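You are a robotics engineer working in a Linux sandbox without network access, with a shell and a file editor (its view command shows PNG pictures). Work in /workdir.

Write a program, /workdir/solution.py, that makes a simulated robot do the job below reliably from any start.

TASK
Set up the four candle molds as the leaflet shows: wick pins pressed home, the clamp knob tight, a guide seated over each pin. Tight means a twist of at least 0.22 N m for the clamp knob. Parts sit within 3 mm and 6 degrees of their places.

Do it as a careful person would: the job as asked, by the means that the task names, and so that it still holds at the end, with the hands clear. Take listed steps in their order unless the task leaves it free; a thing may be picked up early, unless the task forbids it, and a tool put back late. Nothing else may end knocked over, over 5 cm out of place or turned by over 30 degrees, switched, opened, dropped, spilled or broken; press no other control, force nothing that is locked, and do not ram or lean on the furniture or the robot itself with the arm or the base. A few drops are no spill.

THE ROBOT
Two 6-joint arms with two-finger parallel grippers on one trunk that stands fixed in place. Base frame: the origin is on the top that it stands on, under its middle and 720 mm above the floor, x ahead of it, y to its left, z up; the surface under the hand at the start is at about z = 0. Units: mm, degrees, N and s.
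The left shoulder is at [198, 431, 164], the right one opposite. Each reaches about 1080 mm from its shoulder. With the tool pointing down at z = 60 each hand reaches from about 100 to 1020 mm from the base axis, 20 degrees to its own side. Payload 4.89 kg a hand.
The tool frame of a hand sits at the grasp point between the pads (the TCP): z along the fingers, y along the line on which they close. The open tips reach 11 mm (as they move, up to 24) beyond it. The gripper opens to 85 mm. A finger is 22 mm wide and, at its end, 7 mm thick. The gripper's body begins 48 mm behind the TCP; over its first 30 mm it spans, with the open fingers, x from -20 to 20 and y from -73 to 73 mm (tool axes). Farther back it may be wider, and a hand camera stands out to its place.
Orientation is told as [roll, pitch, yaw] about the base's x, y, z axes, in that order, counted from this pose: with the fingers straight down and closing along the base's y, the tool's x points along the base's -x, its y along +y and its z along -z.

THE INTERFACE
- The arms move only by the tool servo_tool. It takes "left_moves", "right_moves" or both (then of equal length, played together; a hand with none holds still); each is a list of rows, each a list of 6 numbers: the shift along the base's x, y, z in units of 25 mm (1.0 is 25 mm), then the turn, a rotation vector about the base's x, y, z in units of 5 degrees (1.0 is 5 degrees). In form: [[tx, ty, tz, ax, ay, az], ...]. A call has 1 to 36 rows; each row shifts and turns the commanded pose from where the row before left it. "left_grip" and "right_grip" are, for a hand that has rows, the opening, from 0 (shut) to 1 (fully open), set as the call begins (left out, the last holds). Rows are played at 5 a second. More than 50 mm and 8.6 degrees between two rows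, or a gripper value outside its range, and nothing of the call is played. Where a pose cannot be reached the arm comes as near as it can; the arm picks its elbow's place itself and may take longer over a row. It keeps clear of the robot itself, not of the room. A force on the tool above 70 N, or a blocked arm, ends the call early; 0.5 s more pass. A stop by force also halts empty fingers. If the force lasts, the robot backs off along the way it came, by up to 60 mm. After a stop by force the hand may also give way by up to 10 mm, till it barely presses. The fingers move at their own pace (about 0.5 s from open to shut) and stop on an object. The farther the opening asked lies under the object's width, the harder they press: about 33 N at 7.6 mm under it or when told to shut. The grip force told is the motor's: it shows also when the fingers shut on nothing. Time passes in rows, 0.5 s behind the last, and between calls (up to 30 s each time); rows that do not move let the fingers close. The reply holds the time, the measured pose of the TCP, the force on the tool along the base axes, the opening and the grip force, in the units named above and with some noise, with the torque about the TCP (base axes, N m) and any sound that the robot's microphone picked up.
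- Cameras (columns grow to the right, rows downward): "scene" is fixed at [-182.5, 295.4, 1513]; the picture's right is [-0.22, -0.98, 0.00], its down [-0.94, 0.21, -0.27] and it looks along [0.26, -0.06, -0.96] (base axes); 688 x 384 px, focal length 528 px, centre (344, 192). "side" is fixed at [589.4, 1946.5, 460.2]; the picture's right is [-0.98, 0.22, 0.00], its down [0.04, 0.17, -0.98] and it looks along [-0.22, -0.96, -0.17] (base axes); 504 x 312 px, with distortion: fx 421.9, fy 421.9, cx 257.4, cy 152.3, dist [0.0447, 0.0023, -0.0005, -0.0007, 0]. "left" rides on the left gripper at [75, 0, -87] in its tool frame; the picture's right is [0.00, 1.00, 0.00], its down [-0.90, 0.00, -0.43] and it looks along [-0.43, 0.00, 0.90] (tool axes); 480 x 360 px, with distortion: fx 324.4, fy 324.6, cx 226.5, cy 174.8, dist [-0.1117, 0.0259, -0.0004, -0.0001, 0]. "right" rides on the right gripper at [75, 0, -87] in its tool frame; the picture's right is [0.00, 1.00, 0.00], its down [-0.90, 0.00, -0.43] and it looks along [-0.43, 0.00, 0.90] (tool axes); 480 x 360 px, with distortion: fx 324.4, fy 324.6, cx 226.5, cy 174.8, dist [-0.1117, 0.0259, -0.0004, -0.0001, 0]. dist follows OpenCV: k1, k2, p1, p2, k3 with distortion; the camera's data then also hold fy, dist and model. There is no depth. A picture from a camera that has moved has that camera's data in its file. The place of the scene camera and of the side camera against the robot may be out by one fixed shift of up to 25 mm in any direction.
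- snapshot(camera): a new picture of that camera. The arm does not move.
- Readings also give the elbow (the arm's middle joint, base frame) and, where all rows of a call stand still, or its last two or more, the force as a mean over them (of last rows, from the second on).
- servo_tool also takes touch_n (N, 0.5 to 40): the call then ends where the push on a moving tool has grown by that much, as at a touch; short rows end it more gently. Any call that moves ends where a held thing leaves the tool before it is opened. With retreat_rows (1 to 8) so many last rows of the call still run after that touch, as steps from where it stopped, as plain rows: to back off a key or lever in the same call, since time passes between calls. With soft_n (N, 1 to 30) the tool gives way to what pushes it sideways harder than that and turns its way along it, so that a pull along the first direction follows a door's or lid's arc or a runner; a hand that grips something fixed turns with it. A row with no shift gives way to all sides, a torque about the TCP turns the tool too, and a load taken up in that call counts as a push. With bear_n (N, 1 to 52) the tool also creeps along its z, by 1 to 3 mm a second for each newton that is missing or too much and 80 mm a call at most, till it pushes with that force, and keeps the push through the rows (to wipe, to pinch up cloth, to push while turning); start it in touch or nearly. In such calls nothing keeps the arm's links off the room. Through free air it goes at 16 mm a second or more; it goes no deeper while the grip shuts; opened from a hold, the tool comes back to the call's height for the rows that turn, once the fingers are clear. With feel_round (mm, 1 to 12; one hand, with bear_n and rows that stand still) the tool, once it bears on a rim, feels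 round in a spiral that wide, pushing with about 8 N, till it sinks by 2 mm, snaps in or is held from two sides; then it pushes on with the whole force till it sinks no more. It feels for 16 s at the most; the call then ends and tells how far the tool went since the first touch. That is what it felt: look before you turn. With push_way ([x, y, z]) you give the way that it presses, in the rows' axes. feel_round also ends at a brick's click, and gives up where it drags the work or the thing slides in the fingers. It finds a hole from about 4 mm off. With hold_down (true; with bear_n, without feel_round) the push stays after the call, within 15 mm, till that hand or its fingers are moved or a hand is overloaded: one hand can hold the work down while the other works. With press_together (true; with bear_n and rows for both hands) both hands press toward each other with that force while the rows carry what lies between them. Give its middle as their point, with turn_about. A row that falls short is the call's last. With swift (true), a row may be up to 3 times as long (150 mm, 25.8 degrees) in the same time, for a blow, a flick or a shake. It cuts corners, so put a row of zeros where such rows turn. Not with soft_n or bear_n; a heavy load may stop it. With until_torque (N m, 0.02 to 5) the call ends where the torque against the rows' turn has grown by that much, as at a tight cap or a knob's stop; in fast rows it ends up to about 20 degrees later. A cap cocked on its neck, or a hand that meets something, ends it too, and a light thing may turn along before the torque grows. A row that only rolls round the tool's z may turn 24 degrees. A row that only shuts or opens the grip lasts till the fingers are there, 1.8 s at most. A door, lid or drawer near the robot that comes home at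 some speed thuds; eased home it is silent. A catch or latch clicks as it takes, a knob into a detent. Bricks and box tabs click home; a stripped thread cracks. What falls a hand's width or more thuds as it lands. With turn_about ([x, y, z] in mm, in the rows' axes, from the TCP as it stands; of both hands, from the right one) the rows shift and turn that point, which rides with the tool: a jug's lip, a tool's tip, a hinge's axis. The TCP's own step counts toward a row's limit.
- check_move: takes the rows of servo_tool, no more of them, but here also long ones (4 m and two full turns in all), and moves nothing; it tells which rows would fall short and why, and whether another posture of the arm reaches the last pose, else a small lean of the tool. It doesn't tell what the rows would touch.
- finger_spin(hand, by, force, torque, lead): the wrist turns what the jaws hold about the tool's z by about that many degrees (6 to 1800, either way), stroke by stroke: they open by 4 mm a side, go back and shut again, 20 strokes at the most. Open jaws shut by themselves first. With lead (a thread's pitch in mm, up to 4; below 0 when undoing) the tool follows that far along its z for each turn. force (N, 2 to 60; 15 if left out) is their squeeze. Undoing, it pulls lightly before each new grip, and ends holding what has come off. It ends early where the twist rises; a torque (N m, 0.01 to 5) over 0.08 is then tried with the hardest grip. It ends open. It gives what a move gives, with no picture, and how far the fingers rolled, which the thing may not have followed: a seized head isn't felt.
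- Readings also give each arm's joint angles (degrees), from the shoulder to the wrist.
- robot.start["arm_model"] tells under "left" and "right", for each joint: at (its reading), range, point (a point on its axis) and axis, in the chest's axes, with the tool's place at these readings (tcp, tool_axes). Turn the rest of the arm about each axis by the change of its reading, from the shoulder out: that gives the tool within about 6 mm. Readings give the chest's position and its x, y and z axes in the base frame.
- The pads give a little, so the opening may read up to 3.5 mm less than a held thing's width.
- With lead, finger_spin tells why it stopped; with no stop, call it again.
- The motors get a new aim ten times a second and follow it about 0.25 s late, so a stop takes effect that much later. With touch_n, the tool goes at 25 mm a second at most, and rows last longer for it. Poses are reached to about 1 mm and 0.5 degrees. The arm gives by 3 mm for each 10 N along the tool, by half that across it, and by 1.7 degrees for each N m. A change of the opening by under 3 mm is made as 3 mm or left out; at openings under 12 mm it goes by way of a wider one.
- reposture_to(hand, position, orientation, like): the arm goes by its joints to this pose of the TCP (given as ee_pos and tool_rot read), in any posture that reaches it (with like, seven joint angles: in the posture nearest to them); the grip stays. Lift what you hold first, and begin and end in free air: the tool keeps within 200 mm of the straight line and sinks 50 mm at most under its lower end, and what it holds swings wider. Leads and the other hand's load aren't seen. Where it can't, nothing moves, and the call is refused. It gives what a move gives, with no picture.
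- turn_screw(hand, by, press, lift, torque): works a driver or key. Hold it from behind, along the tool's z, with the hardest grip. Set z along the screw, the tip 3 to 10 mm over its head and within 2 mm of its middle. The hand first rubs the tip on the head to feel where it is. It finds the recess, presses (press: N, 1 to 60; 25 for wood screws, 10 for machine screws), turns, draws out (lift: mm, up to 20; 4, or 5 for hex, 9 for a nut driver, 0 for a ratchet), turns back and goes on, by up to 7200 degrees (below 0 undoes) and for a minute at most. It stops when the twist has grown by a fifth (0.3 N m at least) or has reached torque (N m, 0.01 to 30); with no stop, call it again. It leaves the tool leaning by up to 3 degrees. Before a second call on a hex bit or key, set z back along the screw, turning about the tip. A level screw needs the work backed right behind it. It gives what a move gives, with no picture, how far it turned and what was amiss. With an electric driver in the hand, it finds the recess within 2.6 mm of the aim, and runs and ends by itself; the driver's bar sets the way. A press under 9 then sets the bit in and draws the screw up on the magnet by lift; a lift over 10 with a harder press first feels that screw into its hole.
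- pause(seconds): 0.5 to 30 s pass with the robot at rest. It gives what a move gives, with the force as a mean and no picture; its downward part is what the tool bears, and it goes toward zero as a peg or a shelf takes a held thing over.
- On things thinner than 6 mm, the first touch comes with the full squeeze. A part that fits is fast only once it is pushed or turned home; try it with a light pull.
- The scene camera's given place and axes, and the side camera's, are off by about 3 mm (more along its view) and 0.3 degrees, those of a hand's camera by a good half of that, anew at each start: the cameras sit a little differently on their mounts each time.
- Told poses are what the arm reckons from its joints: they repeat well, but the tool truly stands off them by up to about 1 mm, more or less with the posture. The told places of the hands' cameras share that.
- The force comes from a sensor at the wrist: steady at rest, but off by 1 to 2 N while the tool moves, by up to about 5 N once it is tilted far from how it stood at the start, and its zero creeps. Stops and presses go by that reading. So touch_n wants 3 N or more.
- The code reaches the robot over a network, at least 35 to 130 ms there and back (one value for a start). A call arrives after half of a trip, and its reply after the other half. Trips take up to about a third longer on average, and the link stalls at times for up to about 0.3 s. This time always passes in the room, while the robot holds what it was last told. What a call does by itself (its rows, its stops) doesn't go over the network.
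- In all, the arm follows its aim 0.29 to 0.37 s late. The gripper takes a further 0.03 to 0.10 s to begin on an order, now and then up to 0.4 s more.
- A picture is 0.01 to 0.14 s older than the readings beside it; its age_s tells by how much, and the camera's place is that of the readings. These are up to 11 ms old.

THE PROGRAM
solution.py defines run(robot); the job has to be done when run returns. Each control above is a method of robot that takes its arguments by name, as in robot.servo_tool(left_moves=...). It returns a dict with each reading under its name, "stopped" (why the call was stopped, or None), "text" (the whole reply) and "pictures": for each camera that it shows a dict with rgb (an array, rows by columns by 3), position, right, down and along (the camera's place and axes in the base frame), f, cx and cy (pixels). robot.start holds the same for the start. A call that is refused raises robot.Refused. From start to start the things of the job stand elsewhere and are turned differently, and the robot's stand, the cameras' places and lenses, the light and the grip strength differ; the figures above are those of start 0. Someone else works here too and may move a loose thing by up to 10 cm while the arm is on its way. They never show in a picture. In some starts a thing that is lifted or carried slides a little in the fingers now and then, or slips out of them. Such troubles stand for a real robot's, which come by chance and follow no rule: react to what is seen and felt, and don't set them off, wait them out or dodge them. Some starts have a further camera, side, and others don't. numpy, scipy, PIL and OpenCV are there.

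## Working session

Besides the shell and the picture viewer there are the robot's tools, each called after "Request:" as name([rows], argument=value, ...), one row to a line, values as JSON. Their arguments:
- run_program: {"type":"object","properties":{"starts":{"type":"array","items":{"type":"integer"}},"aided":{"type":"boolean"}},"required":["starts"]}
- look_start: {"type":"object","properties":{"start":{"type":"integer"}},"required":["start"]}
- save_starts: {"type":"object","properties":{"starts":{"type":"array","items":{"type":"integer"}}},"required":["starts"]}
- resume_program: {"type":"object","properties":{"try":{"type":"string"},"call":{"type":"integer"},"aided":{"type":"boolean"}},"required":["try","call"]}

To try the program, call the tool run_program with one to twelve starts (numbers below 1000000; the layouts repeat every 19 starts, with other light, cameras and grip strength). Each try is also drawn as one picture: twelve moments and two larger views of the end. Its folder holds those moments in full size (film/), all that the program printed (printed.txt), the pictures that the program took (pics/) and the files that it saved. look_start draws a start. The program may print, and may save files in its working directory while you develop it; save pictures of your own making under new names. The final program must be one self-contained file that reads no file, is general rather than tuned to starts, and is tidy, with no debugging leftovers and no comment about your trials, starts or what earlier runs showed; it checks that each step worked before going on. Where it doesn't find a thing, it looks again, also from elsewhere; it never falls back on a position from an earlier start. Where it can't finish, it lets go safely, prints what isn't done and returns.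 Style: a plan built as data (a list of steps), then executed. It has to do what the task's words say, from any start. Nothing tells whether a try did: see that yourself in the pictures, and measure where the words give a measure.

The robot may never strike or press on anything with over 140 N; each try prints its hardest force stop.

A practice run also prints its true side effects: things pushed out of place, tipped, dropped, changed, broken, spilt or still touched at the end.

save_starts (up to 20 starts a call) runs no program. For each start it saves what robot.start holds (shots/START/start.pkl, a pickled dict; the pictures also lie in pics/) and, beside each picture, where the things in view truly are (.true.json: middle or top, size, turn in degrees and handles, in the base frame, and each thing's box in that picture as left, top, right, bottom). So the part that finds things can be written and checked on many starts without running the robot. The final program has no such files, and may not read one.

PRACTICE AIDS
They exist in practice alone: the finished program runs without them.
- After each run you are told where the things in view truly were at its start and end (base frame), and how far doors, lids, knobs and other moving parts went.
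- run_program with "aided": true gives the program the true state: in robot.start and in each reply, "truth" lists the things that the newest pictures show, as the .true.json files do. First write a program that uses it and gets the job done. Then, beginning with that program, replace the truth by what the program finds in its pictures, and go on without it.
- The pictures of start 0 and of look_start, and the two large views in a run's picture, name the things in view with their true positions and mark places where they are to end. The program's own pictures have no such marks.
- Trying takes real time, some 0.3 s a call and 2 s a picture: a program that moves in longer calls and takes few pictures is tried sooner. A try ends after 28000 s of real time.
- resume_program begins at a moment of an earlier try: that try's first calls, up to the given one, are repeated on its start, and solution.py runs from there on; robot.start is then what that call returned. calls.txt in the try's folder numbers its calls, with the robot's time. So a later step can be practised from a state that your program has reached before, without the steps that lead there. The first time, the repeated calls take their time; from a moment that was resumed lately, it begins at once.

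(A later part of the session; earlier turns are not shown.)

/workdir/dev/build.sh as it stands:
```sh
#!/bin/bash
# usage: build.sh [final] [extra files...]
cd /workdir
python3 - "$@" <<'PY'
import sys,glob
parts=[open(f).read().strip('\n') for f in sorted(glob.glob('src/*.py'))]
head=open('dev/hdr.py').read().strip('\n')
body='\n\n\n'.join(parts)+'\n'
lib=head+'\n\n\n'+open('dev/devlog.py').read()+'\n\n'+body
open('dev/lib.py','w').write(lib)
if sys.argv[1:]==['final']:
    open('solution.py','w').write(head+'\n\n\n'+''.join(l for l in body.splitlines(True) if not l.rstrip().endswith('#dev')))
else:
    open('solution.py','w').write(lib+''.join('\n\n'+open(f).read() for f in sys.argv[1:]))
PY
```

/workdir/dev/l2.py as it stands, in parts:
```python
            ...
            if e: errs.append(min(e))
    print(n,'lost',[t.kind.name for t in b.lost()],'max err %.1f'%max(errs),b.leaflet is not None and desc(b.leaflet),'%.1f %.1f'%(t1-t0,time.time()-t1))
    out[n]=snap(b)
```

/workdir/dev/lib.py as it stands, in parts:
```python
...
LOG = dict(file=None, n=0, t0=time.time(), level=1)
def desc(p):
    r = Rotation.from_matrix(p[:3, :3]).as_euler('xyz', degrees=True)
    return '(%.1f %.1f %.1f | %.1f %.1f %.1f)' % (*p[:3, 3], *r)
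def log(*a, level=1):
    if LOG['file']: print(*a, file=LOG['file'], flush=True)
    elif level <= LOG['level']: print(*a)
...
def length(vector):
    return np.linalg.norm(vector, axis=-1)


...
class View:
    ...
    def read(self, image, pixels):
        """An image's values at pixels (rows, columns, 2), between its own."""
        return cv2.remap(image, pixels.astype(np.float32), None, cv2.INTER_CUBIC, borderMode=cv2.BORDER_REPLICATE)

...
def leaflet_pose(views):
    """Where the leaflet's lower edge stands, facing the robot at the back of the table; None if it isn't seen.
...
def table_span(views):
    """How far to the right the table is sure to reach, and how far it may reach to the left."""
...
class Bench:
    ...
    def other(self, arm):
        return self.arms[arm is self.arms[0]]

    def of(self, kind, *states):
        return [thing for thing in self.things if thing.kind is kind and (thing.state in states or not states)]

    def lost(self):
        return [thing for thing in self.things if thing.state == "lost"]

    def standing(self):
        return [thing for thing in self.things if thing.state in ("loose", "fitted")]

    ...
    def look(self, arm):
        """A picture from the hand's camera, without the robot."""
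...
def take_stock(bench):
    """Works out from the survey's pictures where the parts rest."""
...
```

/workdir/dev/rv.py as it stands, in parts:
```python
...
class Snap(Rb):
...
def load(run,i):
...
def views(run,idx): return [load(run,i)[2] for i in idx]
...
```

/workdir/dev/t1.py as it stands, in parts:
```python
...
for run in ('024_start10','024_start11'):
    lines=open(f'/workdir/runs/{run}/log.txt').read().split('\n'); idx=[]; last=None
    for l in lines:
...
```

```bash
cd /workdir; cat src/70_handling.py src/75_room.py
```

```text
# ---------------------------------------------------------------------------
# Choosing how to take a part and where to put it; taking it and putting it down.
# ---------------------------------------------------------------------------

TOUCH = 6.0                 # N
WIDE, NARROW = 24.0, 11.0   # by how much the open fingers exceed a part's width
MOST_SLANT = 73.0


@dataclass
class Choice:
    arm: Arm
    thing: Thing
    hold: Hold
    grasp: np.ndarray       # the tool's pose in the part's frame
    up: np.ndarray          # the part's own direction that is to point up when it is put down
    opening: float

    @property
    def pose(self):
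        return self.thing.pose @ self.grasp

    @property
    def hover(self):
        """The pose to look from, with the tips well clear of the part."""
        nearest = apply(inverse(self.grasp), self.thing.kind.shape.corners)[:, 2].min()
        return self.pose @ shift(z=nearest - tip_depth(self.hold.width) - 28)

    def room(self, bench):
        """The room that the hand has to spare as it closes, and on its way in."""
        closed = bench.space(self.arm, self.hold.width, [self.thing]).room(self.pose, near=True)
        if closed < 0:
            return closed
        way_in = along(straight(self.hover, self.pose), 15, 5)
        return bench.space(self.arm, self.opening, [self.thing]).room(way_in, near=True)


def slants(grasps, ups):
    """How awkward grasps are while these directions point up; one with the camera underneath counts for more."""
    camera, closing, fingers = np.degrees(np.arcsin(np.einsum("nij,ni->jn", grasps[:, :3, :3], ups).clip(-1, 1)))
    return (90 + fingers) * np.where(camera < -8, 1.3, 1.0) + abs(closing)


def raised(kind, hold, grasp, ups):
    """The grasp with the tips kept above the part's underside, whichever of these directions points up."""
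    for up in ups:
        lack = (kind.shape.corners @ up).min() + 2 - (apply(grasp, hold.tips) @ up).min()
        way = up - grasp[:3, 1] * (up @ grasp[:3, 1])
        grasp = shift(*max(lack, 0.0) * way / (way @ up)) @ grasp
    return grasp


def grips(thing, holds, tilt):
    """Groups of (hold, grasp, up) by which a part can be taken as it lies and be put down at a tilt of 0, 90 or
    180 degrees; those with the steepest tool first."""
    groups, now = collections.defaultdict(list), thing.pose[2, :3]
    for index, hold in enumerate(holds):
        backs = -hold.grasps[:, :3, 2]
        if tilt == 90:
            ups = backs * (1, 1, 0) / (length(backs[:, :2])[:, None] + 1e-9)
        else:
            ups = np.outer(np.sign(backs[:, 2]) if thing.kind is pin else np.full(len(backs), 1 - tilt / 90), UP)
        worst = np.maximum(slants(hold.grasps, np.tile(now, (len(ups), 1))), slants(hold.grasps, ups))
        for slant, grasp, up in zip(*(values[worst < MOST_SLANT] for values in (worst, hold.grasps, ups))):
            groups[round(slant / 10), index].append((grasp, up))
    for (_, index), group in sorted(groups.items()):
        hold = holds[index]
        clear = [(raised(thing.kind, hold, grasp, (now, up)), grasp, up) for grasp, up in group]
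        yield [(hold, new, up) for new, old, up in clear if length(place_of(new) - place_of(old)) < 12.5]


def choices(bench, arm, thing, holds, tilt):
    """Ways for this arm to take a part with room for the hand, the best few of each group."""
    for group in grips(thing, holds, tilt):
        ranked = []
        for hold, grasp, up in group:
            for extra in () if bench.shuns(thing.pose @ grasp) else (WIDE, NARROW):
                choice = Choice(arm, thing, hold, grasp, up, min(FULL_OPENING, hold.width + extra))
                room = choice.room(bench)
                if room >= 0:
                    ranked.append((twist_cost(arm, choice.pose) - min(room, 12) - extra, choice))
                    break
        yield from (choice for _, choice in sorted(ranked, key=lambda entry: entry[0])[:3])


def seize(arm, choice):
    """Notes that the fingers hold the part, which they have brought to their middle."""
    thing = choice.thing
    arm.held, arm.hold, arm.grip, arm.snapped = thing, choice.hold, inverse(arm.pose) @ thing.pose, False
    arm.grip[1, 3] = inverse(choice.grasp)[1, 3]
    arm.attitude = thing.kind.resting(choice.up)
    if thing.kind is pin and choice.up[2] < 0:
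        arm.grip, arm.attitude = arm.grip @ END_OVER_END, np.eye(4)
    thing.put("held", thing.pose)


def lift(arm, choice):
    """Raises the part between the fingers out of whatever it sits in."""
    rise = 45 if choice.thing.carrier else 20
    seize(arm, choice)
    arm.follow([straight(arm.aim, shift(z=rise) @ arm.aim)])


def grasps(bench, thing, holds, most, tilt=0):
    """The ways to take a part that an arm can get to and away from, each with the bench and the arm as they would
    then be."""
    for arm in nearest_arms(bench, thing.middle):
        for choice in itertools.islice(choices(bench, arm, thing, holds, tilt), most):
            laden, hand, part = bench.imagined(arm, thing)
            try:
                laden.go(hand, choice.hover, choice.opening, [choice.pose])
            except NoWay:
                continue
            hand.play([choice.pose], choice.hold.width)
            lift(hand, replace(choice, thing=part))
            if laden.space(hand, other_at=laden.other(hand).aim).open_exits(hand.aim, 1):
                yield choice, laden, hand


def placing(bench, arm, seat, rise, period, facing=None):
    """A tool pose that puts the held part on a seat, turned by any multiple of a period, and that the arm can
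    come down to from rise above it; if possible, with the tool's yaw near facing. None if there is none."""
    ranked, tool = [], arm.attitude @ inverse(arm.grip)
    for angle in range(0, 360, period or 15):
        if not period and facing is not None:
            angle += facing - yaw_of(seat @ tool @ TOOL_DOWN)
        pose = seat @ turn(z=angle) @ tool
        if np.isfinite(arm.kinematics.postures(pose)).all() and not bench.shuns(pose):
            aside = 0 if facing is None else abs(wrap(yaw_of(pose @ TOOL_DOWN) - facing))
            ranked.append((twist_cost(arm, pose) + aside / 8, pose))
    space = bench.space(arm, arm.hold.width + NARROW + 2)
    clear = (pose for _, pose in sorted(ranked, key=lambda entry: entry[0])
             if space.room(along(straight(shift(z=2) @ pose, shift(z=rise) @ pose), 15, 5), near=True) >= 0)
    return next((pose for pose in itertools.islice(clear, 3) if bench.can_go(arm, shift(z=rise) @ pose, [pose])), None)


def free_spots(bench, thing):
    """Places on the table with room for a hand all round the part, those on its way to the base first."""
    blocks = bench.blocks([thing]) + MAST
    radius = length(thing.kind.spheres(np.eye(4))[:, :2]).max()
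    spots = [shift(x, y) for x in range(150, 540, 15) for y in range(-480, 490, 15)]
    taken = [thing.pose, *bench.shunned]
    for spot in sorted(spots, key=lambda spot: apart(spot, thing.pose) + 0.5 * apart(spot, bench.base.pose)):
        if (min(apart(spot, shift(*arm.kinematics.shoulder)) for arm in bench.arms) > 290
                and apart(spot, bench.base.pose) > 165 + radius and min(apart(spot, other) for other in taken) > 70
                and gap_to_blocks(beads(place_of(spot), place_of(spot) + 100 * UP, radius, 5), blocks) > 32):
            taken.append(spot)
            yield spot


def close_on(bench, choice):
    """Closes the fingers on a part, looking at it from above and again when they are round it."""
    arm, thing, hold = choice.arm, choice.thing, choice.hold
    seen = thing.carrier or thing
    log("take", thing.kind.name, arm.name, desc(choice.pose @ TOOL_DOWN), thing.kind.holds.index(hold), choice.opening, choice.up.round(1), arm.reply["clock"])  #dev
    bench.go(arm, choice.hover, choice.opening, [choice.pose])
    if not sight(bench, seen, bench.look(arm), 8.0):
        raise loss(seen)
    if apart(arm.aim, choice.hover) > 25 or choice.room(bench) < -1.5:
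        raise Trouble(f"the {thing.kind.name} has to be taken another way")
    arm.settle(choice.hover)
    try:
        if arm.feel_to(choice.pose, TOUCH):
            raise bench.mishap(choice.pose, f"the fingers met something beside the {thing.kind.name}")
        arm.settle(choice.pose)
        if not sight(bench, seen, bench.look(arm), 2.5):
            raise loss(seen)
        arm.settle(choice.pose)
        if thing.kind is pin and tilt_of(thing.pose) > 60:
            arm.feel_to(shift(z=-4) @ arm.aim, 4.0, 1.0)
        arm.stay(3, hold.squeeze)
        log("  closed", arm.opening, arm.reply[arm.name + "_finger_force"], arm.force, desc(arm.pose @ TOOL_DOWN))  #dev
        if not max(hold.squeeze + 1.0, hold.width - 8.0) < arm.opening < hold.width + 2.5:
            raise loss(thing)
    except Trouble:
        arm.stay(3, choice.opening)
        arm.follow([straight(arm.aim, choice.hover)])
        raise


def take(bench, choice):
    close_on(bench, choice)
    lift(choice.arm, choice)


def check_grip(arm, view):
    """Corrects, from a picture, how the part sits in the fingers: a little aside, or else slid and swung."""
    kind = arm.held.kind
    if kind is pin:
        return
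    shape, pose = kind.shapes[0], arm.pose @ arm.grip
    if kind is seal:
        shape = shape.moved(inverse(arm.grip) @ np.diag([1, min(1, (arm.opening + 1.5) / 54), 1, 1]) @ arm.grip)
    pads = arm.pose @ shift(z=tip_depth(arm.opening) - arm.hold.depth)
    across, twist = float(kind is not tube), 2.0 * (kind.period > 0)
    fit = fit_shape(shape, pose, [view], (2, across, 0, 0, 0, twist), (4, 2, 2), pads)
    log("  in hand", desc(inverse(pads) @ fit.pose @ inverse(pose) @ pads), round(fit.match, 2), arm.opening)  #dev
    if not fit.good(0.5) or length(kind.middle(fit.pose) - kind.middle(pose)) > 2:
        slid = [fit_shape(shape, shift(z=-drop) @ pose, [view], (0.1, across, 4, 0, 6, twist), (10, 6, 3, 2, 2),
                          shift(z=-drop) @ pads) for drop in (0, 7, 14)]
        fit = max([*slid, replace(fit, match=fit.match - 0.08)], key=lambda fit: fit.match)
        log("  SLID", desc(inverse(pads) @ fit.pose @ inverse(pose) @ pads), [round(fit.match, 2) for fit in slid])  #dev
    if fit.good(0.42):
        arm.grip = inverse(arm.pose) @ fit.pose


def let_go(arm, state, pose, carrier=None, site=None, back=50.0):
    """Opens the fingers and draws the hand back."""
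    thing, arm.held = arm.held, None
    thing.put(state, pose, carrier, site)
    arm.stay(3, arm.hold.width + NARROW + 2)
    arm.follow([straight(arm.aim, arm.aim @ shift(z=-back))])


def set_aside(bench, arm, spots=()):
    """Puts the held part on one of these spots, or else on any free one; unless it stands, it has to be found again."""
    spots = itertools.chain(spots, itertools.islice(free_spots(bench, arm.held), 15))
    goal = next((goal for goal in (placing(bench, arm, spot, 25, 0) for spot in spots) if goal is not None), None)
    if goal is None:
        raise Trouble(f"there is no room to put the {arm.held.kind.name} down")
    log("set aside", desc(goal @ arm.grip), desc(goal @ TOOL_DOWN))  #dev
    bench.go(arm, shift(z=25) @ goal, then=[goal])
    arm.feel_to(shift(z=-5) @ goal, 4.0, 2.0)
    pose = arm.pose @ arm.grip
    log("  put at", desc(pose))  #dev
    if tilt_of(pose) < 5 and abs(pose[2, 3]) < 4 and arm.held.kind is not pin:
        let_go(arm, "loose", shift(*place_of(pose)[:2]) @ turn(z=yaw_of(pose)))
    else:
        let_go(arm, "lost", pose)


def removal(bench, thing, helps=lambda after, moved: True, righting=True):
    """A way to take a part and a spot to put it on, such that the bench would then be one that helps.

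    Righting, a part on its side is stood up, and one that is upside down is laid on its side.
    """
    tilt, refusals = 90 * max(0, round(tilt_of(thing.pose) / 90) - righting), collections.Counter()
    spots = list(itertools.islice(free_spots(bench, thing), 12))
    for choice, laden, hand in grasps(bench, thing, thing.kind.holds, 12, tilt):
        for index, spot in enumerate(spots):
            goal = placing(laden, hand, spot, 25, 0) if refusals[hand.name, index] < 3 else None
            refusals[hand.name, index] += 1
            if goal is not None:
                after, moved = bench.imagined(thing)
                moved.put("loose", settled(thing.kind, goal @ hand.grip))
                if helps(after, moved):
                    return choice, spot
                refusals.update({(arm.name, index): 3 for arm in bench.arms})
    return None


def carry_out(bench, choice, spot=None):
    """Takes a part and, if a spot is given, puts it there."""
    take(bench, choice)
    if spot is not None:
        choice.thing.moved = True
        set_aside(bench, choice.arm, [spot])


@dataclass
class Errand:
    """Getting a part of a kind to a seat, to which it comes down from rise above.

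    Each of its plans gives the first move toward that, as a choice and a spot, or None.
    """
    kind: Kind
    seat: np.ndarray
    rise: float
    facing: float = None

    def parts(self, bench):
        return sorted(bench.of(self.kind, "loose"), key=lambda thing: length((thing.middle - place_of(self.seat))[:2]))

    def goal(self, bench, arm):
        """The tool's pose on the seat, if this hand holds a part in such a way that it can get there."""
        if arm.held and arm.held.kind is self.kind and (arm.hold is self.kind.holds[0] or self.kind is pin):
            return placing(bench, arm, self.seat, self.rise, self.kind.period, self.facing)
        return None

    def direct(self, bench, things=None):
        """Takes a part such that it can go straight to the seat; only a pin may be held at a slant for that."""
        things = things or self.parts(bench)
        options = [(thing, self.kind.holds[:1], 3) for thing in things if tilt_of(thing.pose) < 3]
        options += [(thing, self.kind.holds[1:], 12) for thing in things if self.kind is pin]
        for option in sorted(options, key=lambda option: option[0].carrier is not None):
            for choice, laden, hand in grasps(bench, *option):
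                if self.goal(laden, hand) is not None:
                    return choice, None
        return None

    def relayed(self, bench, things=None):
        """Stands a part where it can be taken directly, or lays one that is upside down on its side."""
        def helps(after, moved):
            return tilt_of(moved.pose) > 45 or self.direct(after, [moved])

        things = [] if self.kind is pin else things or self.parts(bench)
        return next(filter(None, (removal(bench, thing, helps) for thing in things)), None)

    def shifted(self, bench):
        """Moves a fallen part, as it lies, to where one of those two will do."""
        def helps(after, moved):
            return self.direct(after, [moved]) or self.relayed(after, [moved])

        fallen = [thing for thing in self.parts(bench) if tilt_of(thing.pose) > 45]
        return next(filter(None, (removal(bench, thing, helps, righting=False) for thing in fallen)), None)

    def cleared(self, bench):
        """Moves something else that is in the way."""
        def nearness(other):
            return min([apart(other.pose, self.seat) - 80]
                       + [length(other.middle - thing.middle) for thing in self.parts(bench) if thing is not other])

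        others = sorted((thing for thing in bench.standing() if is_portable(thing)), key=nearness)[:6]
        for solved in (self.direct, self.relayed, self.shifted):
            for other in others:
                move = solved(bench.without(other)) and removal(bench, other, lambda after, _: solved(after), False)
                if move:
                    return move
        return next(filter(None, (removal(bench, other, righting=False) for other in others if not other.moved)), None)


def is_portable(thing):
    return thing.state == "loose" and thing.carrier is None and bool(thing.kind.holds)


def fetch(bench, errand):
    """Gets a part into a hand that can put it on the seat; returns that arm and the tool's pose there."""
    for _ in range(8):
        for arm in bench.arms:
            goal = errand.goal(bench, arm)
            if goal is not None:
                return arm, goal
            if arm.held:
                set_aside(bench, arm)
        if bench.lost():
            search(bench)
        move = errand.direct(bench) or errand.relayed(bench) or errand.shifted(bench) or errand.cleared(bench)
        if move is None:
            break
        carry_out(bench, *move)
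    raise Trouble(f"no {errand.kind.name} can be brought to its place")
# ---------------------------------------------------------------------------
# Making room. A shoulder passes lower over the table than the pins will stand,
# so a base that lies under its sweep is first drawn out by one of its pockets.
# ---------------------------------------------------------------------------

SHOULDER_SWEEP = 222.0


def move_away(bench, thing, helps=lambda after, moved: True):
    move = None
    for righting in (thing.kind is not pin, False) if is_portable(thing) else ():
        move = move or removal(bench, thing, helps, righting)
    if move is None:
        raise Trouble(f"the {thing.kind.name} can't be taken out of the way")
    carry_out(bench, *move)


def on_base(bench):
    """What has fallen on the base, but for pins, which go from there straight to their seats."""
    def reach(thing):
        return np.abs(apply(inverse(bench.base.pose) @ thing.pose, thing.kind.shape.corners)[:, :2]).max(1).min()

    return [thing for thing in bench.standing()
            if is_portable(thing) and thing.kind is not pin and has_base(bench) and reach(thing) < 78]


def is_base_clear(bench):
    return not on_base(bench)


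def clear_base(bench):
    move_away(bench, max(on_base(bench), key=lambda thing: thing.middle[2]))


def shoulder_room(bench, pose):
    """How far the pins of a base at this pose would stand outside the shoulders' sweep."""
    return min(apart(pose @ shift(x, y), shift(*arm.kinematics.shoulder))
               for x, y in POCKETS for arm in bench.arms) - SHOULDER_SWEEP


def has_room(bench):
    return bench.base.pose is not None and (bool(bench.of(seal, "fitted")) or shoulder_room(bench, bench.base.pose) >= 0)


def in_the_way(bench, offset):
    """The things that the base would meet if it slid by an offset."""
    spheres = np.vstack([base.spheres(shift(*share * offset) @ bench.base.pose) for share in (0.5, 1.0)])
    return [thing for thing in bench.standing()
            if thing is not bench.base and gap_to_blocks(spheres, thing.kind.blocks(thing.pose)) < 12]


def draw_base_out(bench):
    offsets = [next((offset for offset in np.outer(range(6, 130, 2), way)
                     if shoulder_room(bench, shift(*offset) @ bench.base.pose) > 8), None) for way in circle(1, 0, corners=24)]
    offset = min((offset for offset in offsets if offset is not None), key=lambda offset: length(offset) + sum(
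        15 if is_portable(thing) else 200 for thing in in_the_way(bench, offset)))
    for thing in in_the_way(bench, offset):
        move_away(bench, thing, lambda after, moved: moved not in in_the_way(after, offset))
    site = max(range(len(POCKETS)), key=lambda site: bench.base.pose[:2, :2] @ POCKETS[site] @ offset[:2])
    slack = offset * 22 / length(offset)
    for arm, aside in itertools.product(nearest_arms(bench, bench.base.middle), (0, 20, -20, 40, -40)):
        hook = bench.base.pose @ tool_at(*POCKETS[site], 13.5 + tip_depth(0), 225 + 90 * site + aside)
        end = shift(*offset + slack) @ hook
        if bench.space(arm, 0, [bench.base]).room(along(straight(hook, end), 10, 5), near=True) >= 0 \
                and bench.can_go(arm, shift(z=30) @ hook, [hook, end], 0):
            break
    else:
        raise Trouble("no hand can draw the mold base out")
    log("draw base", arm.name, offset)  #dev
    bench.go(arm, shift(z=30) @ hook, 0, [hook, end])
    met = arm.feel_to(hook, TOUCH)
    if not met:
        arm.play([*along(straight(hook, end), 3, 5)[1:], end, end, shift(*offset) @ hook])
        bench.base.put("loose", shift(*offset) @ bench.base.pose)
    arm.follow([straight(arm.aim, shift(z=130) @ arm.aim)])
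    arm.stay(3, FULL_OPENING)
    if not sight(bench, bench.base, bench.look(arm), 10.0):
        raise loss(bench.base)
```

```bash
cd /workdir; cat src/80_fitting.py src/90_plan.py dev/devlog.py dev/hdr.py; cat dev/rv.py dev/lg.sh
```

```text
# ---------------------------------------------------------------------------
# Fitting the parts. Heights are those of a part's underside over the table.
# ---------------------------------------------------------------------------

KNOB_TORQUE, THREAD_PITCH = 0.4, 1.25   # N m, mm
KNOB_TRAVEL = 4.0                       # a tight knob has gone down the stud by more than this
HARDEST_PUSH = 50.0                     # N
SITES = tuple(range(len(POCKETS)))


def leave(bench, arm, seat, site):
    """Lets go of a part on its seat, and checks in a picture that it has stayed there."""
    thing = arm.held
    let_go(arm, "fitted", seat, bench.base, site, 65)
    if not sight(bench, thing, bench.look(arm), 3.0):
        raise loss(thing)


def press_home(bench, arm, seat, site):
    """Pushes a pin with the palm till it has snapped in; one that is held at a slant is only left standing."""
    thing, by_palm = arm.held, arm.hold is pin.holds[0]
    if by_palm and not arm.snapped:
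        arm.feel_to(shift(z=-25) @ arm.aim, HARDEST_PUSH, 1.5)
    log("  snapped", arm.snapped, desc(inverse(seat) @ arm.pose @ arm.grip))  #dev
    thing.fast = by_palm
    let_go(arm, "fitted", seat, bench.base, site, 80)
    if not by_palm:
        bench.doubts.append(place_of(seat))
        thing.put("lost", seat)


def screw_down(bench, arm, seat, site):
    """Turns the knob till it has twice withstood the torque, and checks that it has gone down the stud."""
    thing, arm.held, tight = arm.held, None, 0
    thing.put("fitted", seat_of(bench, knob, site) @ shift(z=-7), bench.base, site)
    for _ in range(7):
        arm.note(bench.robot.finger_spin(hand=arm.name, by=1080, force=20, torque=KNOB_TORQUE, lead=THREAD_PITCH))
        arm.aim = arm.pose
        log("  spun", arm.reply["fingers rolled"], arm.reply["strokes"], round(arm.pose[2, 3], 1), arm.reply["stopped"], arm.reply["clock"])  #dev
        tight += "torque" in (arm.reply["stopped"] or "")
        if tight == 2:
            break
    arm.follow([straight(arm.aim, shift(z=65) @ arm.aim)])
    view = bench.look(arm)
    fits = [fit_shape(KNOB, thing.pose @ turn(z=yaw), [view], (0.1, 0.1, 5, 0, 0, 10)) for yaw in (0, 20, 40)]
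    fit = max(fits, key=lambda fit: fit.match)
    log("  knob", desc(inverse(bench.base.pose) @ fit.pose), fit.match)  #dev
    if not fit.good(0.5):
        raise loss(thing)
    thing.put("fitted", fit.pose, bench.base, site)
    thing.fast = tight == 2 and fit.pose[2, 3] < FITTINGS[knob].seat - KNOB_TRAVEL


@dataclass(frozen=True)
class Fitting:
    sites: tuple
    seat: float         # where it is lowered to
    entry: float        # where it meets what it has to go into or over
    approach: float     # where it is brought in and looked at
    push: float         # N
    allowance: float    # how far above its seat it may come to a stop
    leeway: tuple       # the misfit within which one that is found there counts as being on its seat
    finish: callable


FITTINGS = {seal: Fitting(SITES, 12, 18, 32, 8, 3.5, (2.5, 2, 2.5, 1), leave),
            pin: Fitting(SITES, 16, 35, 55, 35, 2.0, (5, 22, 8, 1), press_home),
            tube: Fitting(SITES, 26, 35, 150, 8, 3.5, (2.5, 2.5, 3, 1), leave),
            plate: Fitting((None,), 91, 124, 150, 6, 3.0, (2.5, 2.5, 2, 3), leave),
            knob: Fitting((None,), 120.5, 124, 150, 6, 1.8, (2.5, 11, 6, 31), screw_down),
            guide: Fitting(SITES, 93.5, 132, 156, 6, 3.0, (2.5, 2.5, 4, 5), leave)}
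SLANTED_PIN_FITTING = replace(FITTINGS[pin], push=11, allowance=14)


def seat_of(bench, kind, site):
    """A part's pose when it is home; a guide lies square to the line from the stud."""
    if site is None:
        return bench.base.pose @ shift(z=FITTINGS[kind].seat)
    return bench.base.pose @ shift(*POCKETS[site], FITTINGS[kind].seat) @ turn(z=135 + 90 * site)


def lower(arm, seat):
    """Brings the held part down onto its seat, feeling for the way in where it catches; returns whether it did."""
    def above():
        return arm.pose[2, 3] - goal[2, 3]

    kind, goal = arm.held.kind, seat @ inverse(arm.grip)
    fitting = FITTINGS[kind] if arm.hold is kind.holds[0] else SLANTED_PIN_FITTING
    over = shift(z=fitting.entry - fitting.seat + 4) @ goal
    if arm.pose[2, 3] > over[2, 3]:
        arm.settle(shift(z=above()) @ goal)
        if not arm.feel_to(over, TOUCH):
            arm.settle(over)
    for attempt in range(4):
        touched = arm.feel_to(shift(z=-above() - 4 - 0.35 * fitting.push) @ arm.aim, fitting.push, 1.5)
        log("  lowered", round(above(), 1), touched, (place_of(arm.pose) - place_of(goal))[:2].round(1), arm.force, arm.opening)  #dev
        if above() < fitting.allowance:
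            return True
        if attempt == 1 and kind.period:
            arm.play([arm.aim @ turn(z=angle) for angle in (0, 1, 2, 1, 0, -1, -2, -1, 0, 0)], bear_n=5)
        else:
            arm.stay(10, bear_n=max(8, 1.3 * fitting.push), feel_round=4, push_way=[0, 0, -1])
        log("  felt", round(above(), 1), (place_of(arm.pose) - place_of(goal))[:2].round(1), arm.force, arm.reply["stopped"])  #dev
        arm.aim = arm.pose
        arm.settle(shift(z=1 + 0.3 * max(0.0, arm.force[2])) @ arm.pose)
    arm.follow([straight(arm.aim, shift(z=fitting.approach - fitting.seat - above()) @ arm.aim)])
    return False


def bring_home(bench, arm, site):
    """Lowers the held part and finishes its fitting; one that does not go home is put down to be taken anew."""
    kind = arm.held.kind
    seat = aligned(seat_of(bench, kind, site), arm.pose @ arm.grip, kind.period)
    bench.reviewed = False
    if not lower(arm, seat):
        bench.doubts.append(place_of(seat))
        if kind is not pin:
            set_aside(bench, arm)
        raise Trouble(f"the {kind.name} does not go home")
    FITTINGS[kind].finish(bench, arm, seat, site)


def is_fitted(bench, kind, site):
    return bench.fitted(kind, site) is not None


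def fit_part(bench, kind, site):
    """Fetches a part and puts it on its seat, with the camera on the outer side."""
    facing = None if site is None else yaw_of(bench.base.pose) + 225 + 90 * site
    errand = Errand(kind, seat_of(bench, kind, site), FITTINGS[kind].approach - FITTINGS[kind].seat, facing)
    arm, goal = fetch(bench, errand)
    bench.go(arm, shift(z=errand.rise) @ goal, then=[goal])
    view = bench.look(arm)
    check_grip(arm, view)
    if not sight(bench, bench.base, unladen(view), 4.0):
        raise loss(bench.base)
    bring_home(bench, arm, site)


def is_fast(bench, kind, site):
    return is_fitted(bench, kind, site) and bench.fitted(kind, site).fast


def fasten(bench, kind, site):
    """Takes hold again of a pin or the knob that stands at its place but is not home, and finishes its fitting."""
    thing = bench.fitted(kind, site)
    if kind is pin:
        thing.put("fitted", shift(z=FITTINGS[pin].entry - FITTINGS[pin].seat) @ seat_of(bench, pin, site), bench.base, site)
    for choice, *_ in grasps(bench, thing, kind.holds[:1], 3):
        close_on(bench, choice)
        seize(choice.arm, choice)
        return bring_home(bench, choice.arm, site)
    raise Trouble(f"no hand can get at the {kind.name}")


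def is_reviewed(bench):
    return bench.reviewed


def review(bench):
    """Looks at the finished molds from all round."""
    examine(bench, bench.base.middle)
    bench.reviewed = True
# ---------------------------------------------------------------------------
# The plan. The first step that is not done is always the one worked on, so
# whatever is lost or undone on the way is taken up again.
# ---------------------------------------------------------------------------

@dataclass(frozen=True)
class Step:
    title: str
    is_done: callable
    action: callable
    arguments: tuple = ()
    tries: int = 6


def fitting_steps(kind, verb, fastening=None):
    """The steps for all parts of a kind: each is put in its place and, if need be, made fast."""
    for site in FITTINGS[kind].sites:
        name = f"the {kind.name}" if site is None else f"{kind.name} {site + 1}"
        yield Step(f"{verb} {name}", is_fitted, fit_part, (kind, site))
        if fastening:
            yield Step(f"{fastening} {name}", is_fast, fasten, (kind, site), tries=3)


PLAN = [
    Step("look over the table", is_surveyed, survey, tries=2),
    Step("find the mold base", has_base, search, tries=2),
    Step("check the right camera", is_calibrated, calibrate, (1,)),
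    Step("check the left camera", is_calibrated, calibrate, (0,)),
    Step("find what is lost", all_found, search, tries=2),
    Step("clear the mold base", is_base_clear, clear_base),
    Step("draw the mold base clear of the shoulders", has_room, draw_base_out, tries=3),
    *fitting_steps(seal, "seat"),
    *fitting_steps(pin, "insert", "press home"),
    *fitting_steps(tube, "stand"),
    *fitting_steps(plate, "lay on"),
    *fitting_steps(knob, "put on", "tighten"),
    *fitting_steps(guide, "seat"),
    Step("look the molds over", is_reviewed, review, tries=2),
]


def open_steps(bench):
    return [step for step in PLAN if not step.is_done(bench, *step.arguments)]


def clear_hands(bench):
    """Puts down whatever is still held, and takes both hands away."""
    for arm in bench.arms:
        try:
            if arm.held:
                set_aside(bench, arm)
            bench.park(arm)
        except (Trouble, bench.robot.Refused) as trouble:
            print(f"The {arm.name} hand is not clear: {trouble}")


def run(robot):
    bench, failures = Bench(robot), collections.Counter()
    start_log(bench)  #dev
    while (steps := open_steps(bench)) and failures[steps[0]] < steps[0].tries:
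        step = steps[0]
        log("==", step.title, clock(bench))  #dev
        try:
            step.action(bench, *step.arguments)
            if not step.is_done(bench, *step.arguments):
                raise Trouble("not done yet")
        except (Trouble, robot.Refused) as trouble:
            failures[step] += 1
            print(f"{step.title}: {trouble}")
    clear_hands(bench)
    print("Not done: " + "; ".join(step.title for step in steps) if steps else "The four molds are set up.")
import pickle, time, sys, warnings
warnings.filterwarnings('ignore', message='Gimbal')
np.set_printoptions(suppress=True, precision=2)
LOG = dict(file=None, n=0, t0=time.time(), level=1)
def desc(p):
    r = Rotation.from_matrix(p[:3, :3]).as_euler('xyz', degrees=True)
    return '(%.1f %.1f %.1f | %.1f %.1f %.1f)' % (*p[:3, 3], *r)
def log(*a, level=1):
    if LOG['file']: print(*a, file=LOG['file'], flush=True)
    elif level <= LOG['level']: print(*a)
def clock(bench): return '%.0f real %.0f cpu %.0f' % (max(a.reply['clock'] for a in bench.arms), time.time() - LOG['t0'], time.process_time())
def start_log(bench):
    if 'offline' in vars(type(bench.robot)): return
    LOG['file'] = open('log.txt', 'w'); LOG['t0'] = time.time()
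    import builtins
    globals()['print'] = lambda *a, **k: builtins.print(*a, **k) if 'file' in k else (builtins.print(*a), builtins.print('!!', *a, file=LOG['file'], flush=True))
def snap(bench):
    ix = {id(t): i for i, t in enumerate(bench.things)}
    return dict(things=[(t.kind.name, t.state, ix.get(id(t.carrier)), t.relative, t.site) for t in bench.things], leaflet=bench.leaflet, side=bench.side, span=bench.span,
                arms=[dict(pose=a.pose, opening=a.opening, tint=a.tint, mount=a.mount, grip=a.grip, held=ix.get(id(a.held)),
                           hold=a.hold and {k: v for k, v in a.hold.__dict__.items() if k != 'grasps'}, calibrated=a.calibrated) for a in bench.arms])
def keep(bench, arm, view, picture):
    if 'offline' in vars(type(bench.robot)): return
    LOG['n'] += 1
    pic = dict(picture); pic['rgb'] = cv2.imencode('.png', picture['rgb'])[1]
    pickle.dump(dict(picture=pic, arm=arm.name, state=snap(bench), truth=LOG.get('truth')), open('v%03d.pkl' % LOG['n'], 'wb'))
    log('  [v%03d %s]' % (LOG['n'], arm.name))
import collections
import copy
import functools
import itertools
from dataclasses import dataclass, field, replace

import cv2
import numpy as np
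from scipy.spatial import ConvexHull
from scipy.spatial.transform import Rotation

# saved views of a run
import sys; sys.path.insert(0,'/workdir/dev')
from off import *
import glob
class Snap(Rb):
    offline=True
    def snapshot(s,camera): return {'pictures':{camera:s.picture}}
def load(run,i):
    d=pickle.load(open(f'/workdir/runs/{run}/v{i:03d}.pkl','rb')); n=int(run.split('start')[1])
    pic=dict(d['picture']); pic['rgb']=cv2.imdecode(pic['rgb'],1)
    r=Snap(n); r.picture=pic; b=Bench(r); st=d['state']; restore(b,st)
    for a,s in zip(b.arms,st['arms']):
        a.pose=a.aim=s['pose']; a.opening=s['opening']; a.tint=s['tint']; a.mount=s['mount']; a.grip=s['grip']; a.calibrated=s['calibrated']
        a.held=None if s['held'] is None else b.things[s['held']]
        if a.held: a.hold=min(a.held.kind.holds,key=lambda h:sum(getattr(h,k)!=v for k,v in s['hold'].items() if hasattr(h,k)))
    arm=b.arms[d['arm']=='right']; v=b.look(arm); v.rgb=pic['rgb']; v.truth=d.get('truth')
    return b,arm,v
def views(run,idx): return [load(run,i)[2] for i in idx]
def draw(v,items=(),scale=2,blind=True):
    im=cv2.resize(np.clip(v.colours*170,0,255).astype(np.uint8)[...,::-1],None,fx=scale,fy=scale,interpolation=cv2.INTER_CUBIC)
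    if blind:
        cs,_=cv2.findContours(cv2.resize(v.blind,None,fx=scale,fy=scale,interpolation=0),cv2.RETR_LIST,cv2.CHAIN_APPROX_SIMPLE); cv2.drawContours(im,cs,-1,(255,128,0),1)
    for shape,pose in items:
        for pts,_,_ in shape.edges(pose,v,4.0):
            for p in v.pixels(apply(pose,pts)): cv2.circle(im,tuple(((p+.5)*scale-.5).round().astype(int).tolist()),1,(255,0,255),-1)
    return np.ascontiguousarray(im[::-1,::-1])
def sheet(ims,cols,out='/tmp/a.png'):
    ims=list(ims)
    while len(ims)%cols: ims.append(ims[0]*0)
    cv2.imwrite(out,np.vstack([np.hstack(ims[i:i+cols]) for i in range(0,len(ims),cols)]))
def ortho(vs,z=0,xs=(-100,820),ys=(-1000,1000),pitch=3):
    P=plane(shift(z=z),np.arange(xs[1],xs[0],-pitch),np.arange(ys[1],ys[0],-pitch)); tot=np.zeros(P.shape,np.float32); w=np.zeros(P.shape[:2],np.float32)
    for v in vs:
        loc=v.local(P); px=v.lens(loc); k=v.shows(px)*(loc[...,2]>0)*((np.maximum(v.eye[2]-z,0)/length(loc))**10+.002)
        tot+=k[...,None]*v.read(v.colours,px); w+=k
    return np.clip(tot/(w[...,None]+1e-9)*170,0,255).astype(np.uint8)[...,::-1].copy()
#!/bin/bash
# lg.sh rundir [from-regex] [lines]
grep -av "as much as\|force on the tool\|^   sighting\|^   ends\|^left_\|^right_\|^chest\|^clock\|^stopped\|^$" /workdir/runs/$1/log.txt | cut -c1-210 | awk '/^  \[v/{printf "%s",$1; next}{print}' | awk -v r="${2:-.}" -v n="${3:-1000}" '!on && $0~r{on=1} on && c++<n'
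```

```bash
cd /workdir; cat dev/off.py dev/fall.py dev/smoke.py; ls runs | tail -30; ls dev
```

```text
# kinematic stand-in: runs the plan on known layouts without pictures
import sys; sys.path.insert(0,'/workdir/dev')
import lib, pickle, time, numpy as np
from lib import *
KN={k.name:k for k in KINDS}
def restore(b,st):
    for t,(name,state,c,rel,site) in zip(b.things,st['things']):
        t.state,t.relative,t.site=state,rel,site; t.carrier=None if c is None else b.things[c]
    b.leaflet=st['leaflet']; b.side=min(b.side,st.get('side',0)); b.span=st.get('span',(-900,900))
class Rb:
    offline=True
    class Refused(Exception): pass
    def __init__(s,n): s.start=pickle.load(open(f'/workdir/shots/{n%19}/start.pkl','rb')); s.rows=0
def play(a,poses,opening=None,**o):
    poses=list(poses); a.robot.rows+=len(poses)+3
    if not poses: return None
    a.pose=a.aim=poses[-1]; a.reply['clock']=a.robot.rows/5
    if opening is not None:
        h=sys._getframe(2).f_locals.get('hold') if sys._getframe(2).f_code.co_name=='close_on' else None
        a.opening=h.width-0.5 if h and opening==h.squeeze else opening
    return None
def setup(n,st):
    b=Bench(Rb(n)); restore(b,st)
    for a in b.arms: a.calibrated=True
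    return b
def fake_search(b):
    b.doubts.clear()
    for t in b.lost(): lodge(b,t,settled(t.kind,shift(z=0 if t.kind is pin and tilt_of(t.pose)<10 else -apply(t.pose,t.kind.shape.corners)[:,2].min())@t.pose))
def stub():
    lib.Arm.play=play; lib.Bench.look=lambda b,a:None
    lib.sight=lambda *a:True; lib.check_grip=lambda *a:None; lib.unladen=lambda v:v; lib.examine=lambda *a:None; lib.search=fake_search
    def sd(b,arm,seat,site):
        t,arm.held=arm.held,None; t.put('fitted',shift(z=-7)@seat,b.base); t.fast=True; arm.opening=51; arm.follow([straight(arm.aim,shift(z=65)@arm.aim)])
    FITTINGS[knob]=replace(FITTINGS[knob],finish=sd)
    def ph(b,arm,seat,site): arm.snapped=True; press_home(b,arm,seat,site)
    FITTINGS[pin]=replace(FITTINGS[pin],finish=ph)
def execute(b,verbose=False,until=None):
    ev=[]; fails=collections.Counter()
    lib.log=lambda *a,**k:(ev.append(a),verbose and print(*a))
    while (st:=[s for s in open_steps(b) if s.action not in (survey,calibrate)]):
        s=st[0]
        if until and until(s): break
        try:
            (fake_search if s.action is search else s.action)(b,*s.arguments)
            if not s.is_done(b,*s.arguments): raise Trouble('not yet')
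        except Trouble as e:
            fails[s]+=1
            if str(e)!='not yet' or fails[s]>2: return 'FAIL %s: %s'%(s.title,e),ev
    return 'ok',ev
def brief(ev): return ' '.join(e[1].split()[1][:2]+e[2][0].upper()+('%d'%e[4] if e[4] else '')+('n' if e[5]-KN[e[1]].holds[e[4]].width<12 else '') if e[0]=='take' else '>' if e[0]=='set aside' else 'DRAW%d'%length(e[2]) for e in ev if e[0] in('take','set aside','draw base'))
LEAF={0:(560,200),2:(560,125),4:(500,200),5:(540,200),6:(540,150),7:(540,100),8:(520,60),9:(540,200)}
def layouts():
    L=pickle.load(open('/workdir/dev/layouts.pkl','rb'))
    for n,st in L.items():
        if st['leaflet'] is None: st['leaflet']=shift(*LEAF[n])@turn(y=27.7)
        st['things']=[t if t[1]!='lost' else (t[0],'loose',None,shift(587,-60),None) for t in st['things']]
    return L
def random_layout(seed):
    r=np.random.default_rng(seed); U=r.uniform
    off=np.clip(U(-260,260),-200,200); dy=U(-90,90); leaf=shift(U(535,560),off+dy)@turn(z=U(-8,8))@turn(y=27.7)
    cols=[(60,420),(60,-420)]; placed=[]
    LB=block(leaf,(0,30),(-212,212),(0,328))
    def put(kind,gen,colgap=8):
        for _ in range(5000):
            p=gen(); sp=kind.spheres(p)
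            if gap_to_blocks(sp,placed+[post(shift(*c),88,0,200) for c in cols]+[post(np.eye(4),60,0,200),LB])>colgap and sp[:,0].min()>-40 and abs(sp[:,1]-off).max()<690:
                placed.extend(block(p,xs,ys,(0,200),rad) for xs,ys,_,rad in kind.boxes); return p
        raise RuntimeError
    B=put(base,lambda:shift(U(200,400),np.clip(off+U(-60,120),-190,240))@turn(z=U(-20,20)))
    bx,by=B[:2,3]
    R=put(rack,lambda:shift(np.clip(bx+U(-200,30),150,400),by+U(-255,-150))@turn(z=U(70,130)),20)
    P=put(plate,lambda:shift(np.clip(bx+U(-190,140),95,430),by+U(-490,-350))@turn(z=U(0,90)),10)
    def left(): return shift(U(0,530),off+(U(60,560) if U()<0.88 else U(-160,60)))@turn(z=U(0,360))
    def right(): return shift(U(70,500) if U()<0.9 else U(500,590),off+(U(-360,0) if U()<0.8 else U(0,210)))@turn(z=U(0,360))
    th=[('mold base','loose',None,B,None),('pin rack','loose',None,R,None),('clamp plate','loose',None,P,None)]
    for k,g in ((seal,left),(tube,left),(knob,right),(guide,right)):
        for _ in range(k.count): th.append((k.name,'loose',None,put(k,g,14),None))
    if U()<0.15:
        placed[:]=placed[:-5]+placed[-5:]; i=7; 
        try: th[i]=(tube.name,'loose',None,put(tube,lambda:left()@tube.rests[1].attitude,14),None)
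        except RuntimeError: pass
    th+=[('wick pin','loose',1,shift(s,0,5),None) for s in RACK_SLOTS]
    return dict(things=th,leaflet=leaf,side=max(off-765,-850))
def layout(n): return layouts()[n] if n<100 else random_layout(n)
if __name__=='__main__':
    stub(); L=layouts()
    for n in [int(a) for a in sys.argv[1:]] or L:
        b=setup(n,layout(n)); t0=time.time(); r,ev=execute(b,len(sys.argv)==2)
        print(n,r,brief(ev),'rows %ds cpu %.0fs'%(b.robot.rows/5,time.time()-t0),flush=True)
# planner test: one part of a kind lies in an odd way somewhere between its place and the base
from off import *
import why as W
UPS={seal:[(0,0,-1),(1,0,0)],pin:[(1,0,0)],tube:[(0,0,-1),(1,0,0.05)],knob:[(0,0,-1),(0,1,0)],guide:[(0,0,-1),(0,1,0),(0,1,-.17)]}
def case(seed,verbose=False):
    r=np.random.default_rng(seed); n=[0,1,2,3,5,6,7,8,9,14][seed%10]; kind=list(UPS)[seed//10%5]
    b=setup(n,layout(n))
    # put the earlier kinds on their seats
    for k in (seal,pin,tube,plate,knob):
        if k is kind: break
        for t,site in zip(b.of(k),FITTINGS[k].sites): t.put('fitted',seat_of(b,k,site),b.base,site); t.fast=True
    t=b.of(kind)[r.integers(kind.count)]; a=t.middle; up=np.array(UPS[kind][r.integers(len(UPS[kind]))],float); up/=length(up)
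    for _ in range(1000):
        p=a+r.uniform()*(b.base.middle-a)+r.normal(0,50,3); pose=shift(*p[:2])@turn(z=r.uniform(0,360))@kind.resting(up)
        if gap_to_blocks(kind.spheres(pose),b.blocks([t])+MAST+[post(shift(60,y),80,0,200) for y in (420,-420)])>1: break
    lib.log=lambda *a,**k:None; lodge(b,t,settled(kind,pose)); t0=time.time()
    res,ev=execute(b,verbose,lambda s:s.action in (fit_part,review) and (not s.arguments or s.arguments[0] is not kind))
    print(seed,n,kind.name,up.round(1),p[:2].round(),res,brief(ev),'cpu %.0f'%(time.time()-t0),flush=True)
    if res!='ok':
        for t in b.of(kind,'loose'): W.why(b,t,90*round(tilt_of(t.pose)/90))
stub()
a=[int(x) for x in sys.argv[1:]]
for s in (range(*a) if len(a)>1 else a): case(s,len(a)==1)
# runs the real loop with pictures stubbed out: catches plain errors
from off import *
stub(); n=int(sys.argv[1]) if sys.argv[1:] else 8; st=layout(n)
def fake_search(b): restore(b,st)
def fake_cal(b,i): b.arms[i].calibrated=True
import dataclasses
lib.PLAN[:]=[dataclasses.replace(s,action={lib.search:fake_search,lib.calibrate:fake_cal}.get(s.action,s.action)) for s in PLAN]
lib.log=lambda *a,**k:None
lib.run(Rb(n))
020_start6
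020_start7
020_start8
020_start9
021_start14
022_start0
023_start10
023_start11
023_start12
023_start7
024_start10
024_start11
024_start12
024_start7
025_start10
025_start12
025_start7
026_start20
026_start21
026_start22
026_start23
026_start24
026_start25
026_start27
026_start28
026_start32
026_start34
026_start35
026_start36
027_start8
a.png
b.png
build.sh
c.png
chk.py
col.py
d.png
d1.py
d2.py
devlog.py
dims1.py
dims2.py
dims3.py
e1.py
e2.py
e3.py
e4.py
e5.py
e6.py
e7.py
e8.py
f_base.png
f_guide.png
f_guide8.png
f_knob.png
f_plate.png
f_plate8.png
f_rack.png
f_seal.png
f_seal8.png
f_tube.png
f_tube8.png
fall.py
fit0.py
hdr.py
k.py
kin0.py
l2.py
layouts.pkl
layouts.py
left.png
lg.sh
lib.py
lib0.py
m8.pkl
m8_left.npy
m8_right.npy
mont.py
off.py
ortho.py
ov0.png
ov1.png
ov2.png
ov3.png
overview.py
prof.py
right.png
rv.py
sd.py
sd2.py
smoke.py
st.py
sv.py
sv2.py
t1.py
t2.py
t3.py
t4.py
t5.py
t_lean.py
t_seal.py
things.py
util.py
why.py
why2.py
x0.py
x1.py
```

```bash
cd /workdir/dev; cat > t_survey.py <<'E'
from rv import *
import re
lib.LOG['level']=0
for run in sys.argv[1:]:
    txt=open(f'/workdir/runs/{run}/log.txt').read()
    n=len(re.findall(r'\[v\d+',txt[:txt.index('== check')]))
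    ref,_,_=load(run,n+7)
    b=Bench(Snap(int(run.split('start')[1]))); t0=time.time()
    for i in range(1,n+1):
        b0,arm,v=load(run,i); a=b.arms[arm.name=='right']; a.pose=a.aim=arm.pose; a.opening=arm.opening
        o=b.other(a); o.pose=o.aim=b0.other(arm).pose; b.robot.picture=b0.robot.picture
        b.views.append(b.look(a)); b.span=table_span(b.views); leaflet,ends=leaflet_pose(b.views)
        if ends==2 or len(b.views)>=6: b.leaflet=leaflet
    take_stock(b)
    err=[min(length(t.middle-u.middle) for u in ref.of(t.kind) if u.pose is not None) for t in b.standing()]
    print(run,n,'span',b.span,'leaf',desc(b.leaflet) if b.leaflet is not None else None,'tint',[ (a.tint-r.tint).round(2) for a,r in zip(b.arms,ref.arms)],'lost',[t.kind.name for t in b.lost()],'err %.1f'%max(err),'cpu %.0f'%(time.time()-t0),flush=True)
E
./build.sh; OMP_NUM_THREADS=1 python3 t_survey.py $(cd ../runs; ls -d 026*)
```

```text
026_start20 6 span (np.float64(-690.0), np.float64(710.0)) leaf (564.0 -0.8 0.0 | 0.0 27.7 -0.4) tint [array([0.01, 0.  ], dtype=float32), array([-0.  ,  0.02], dtype=float32)] lost [] err 2.4 cpu 5
026_start21 6 span (np.float64(-595.0), np.float64(805.0)) leaf (546.7 196.0 0.0 | 0.0 27.7 3.4) tint [array([ 0.01, -0.  ], dtype=float32), array([-0.  ,  0.02], dtype=float32)] lost [] err 3.3 cpu 5Traceback (most recent call last):
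  File "/workdir/dev/t_survey.py", line 6, in <module>
    n=len(re.findall(r'\[v\d+',txt[:txt.index('== check')]))
                                    ~~~~~~~~~^^^^^^^^^^^^
ValueError: substring not found
```

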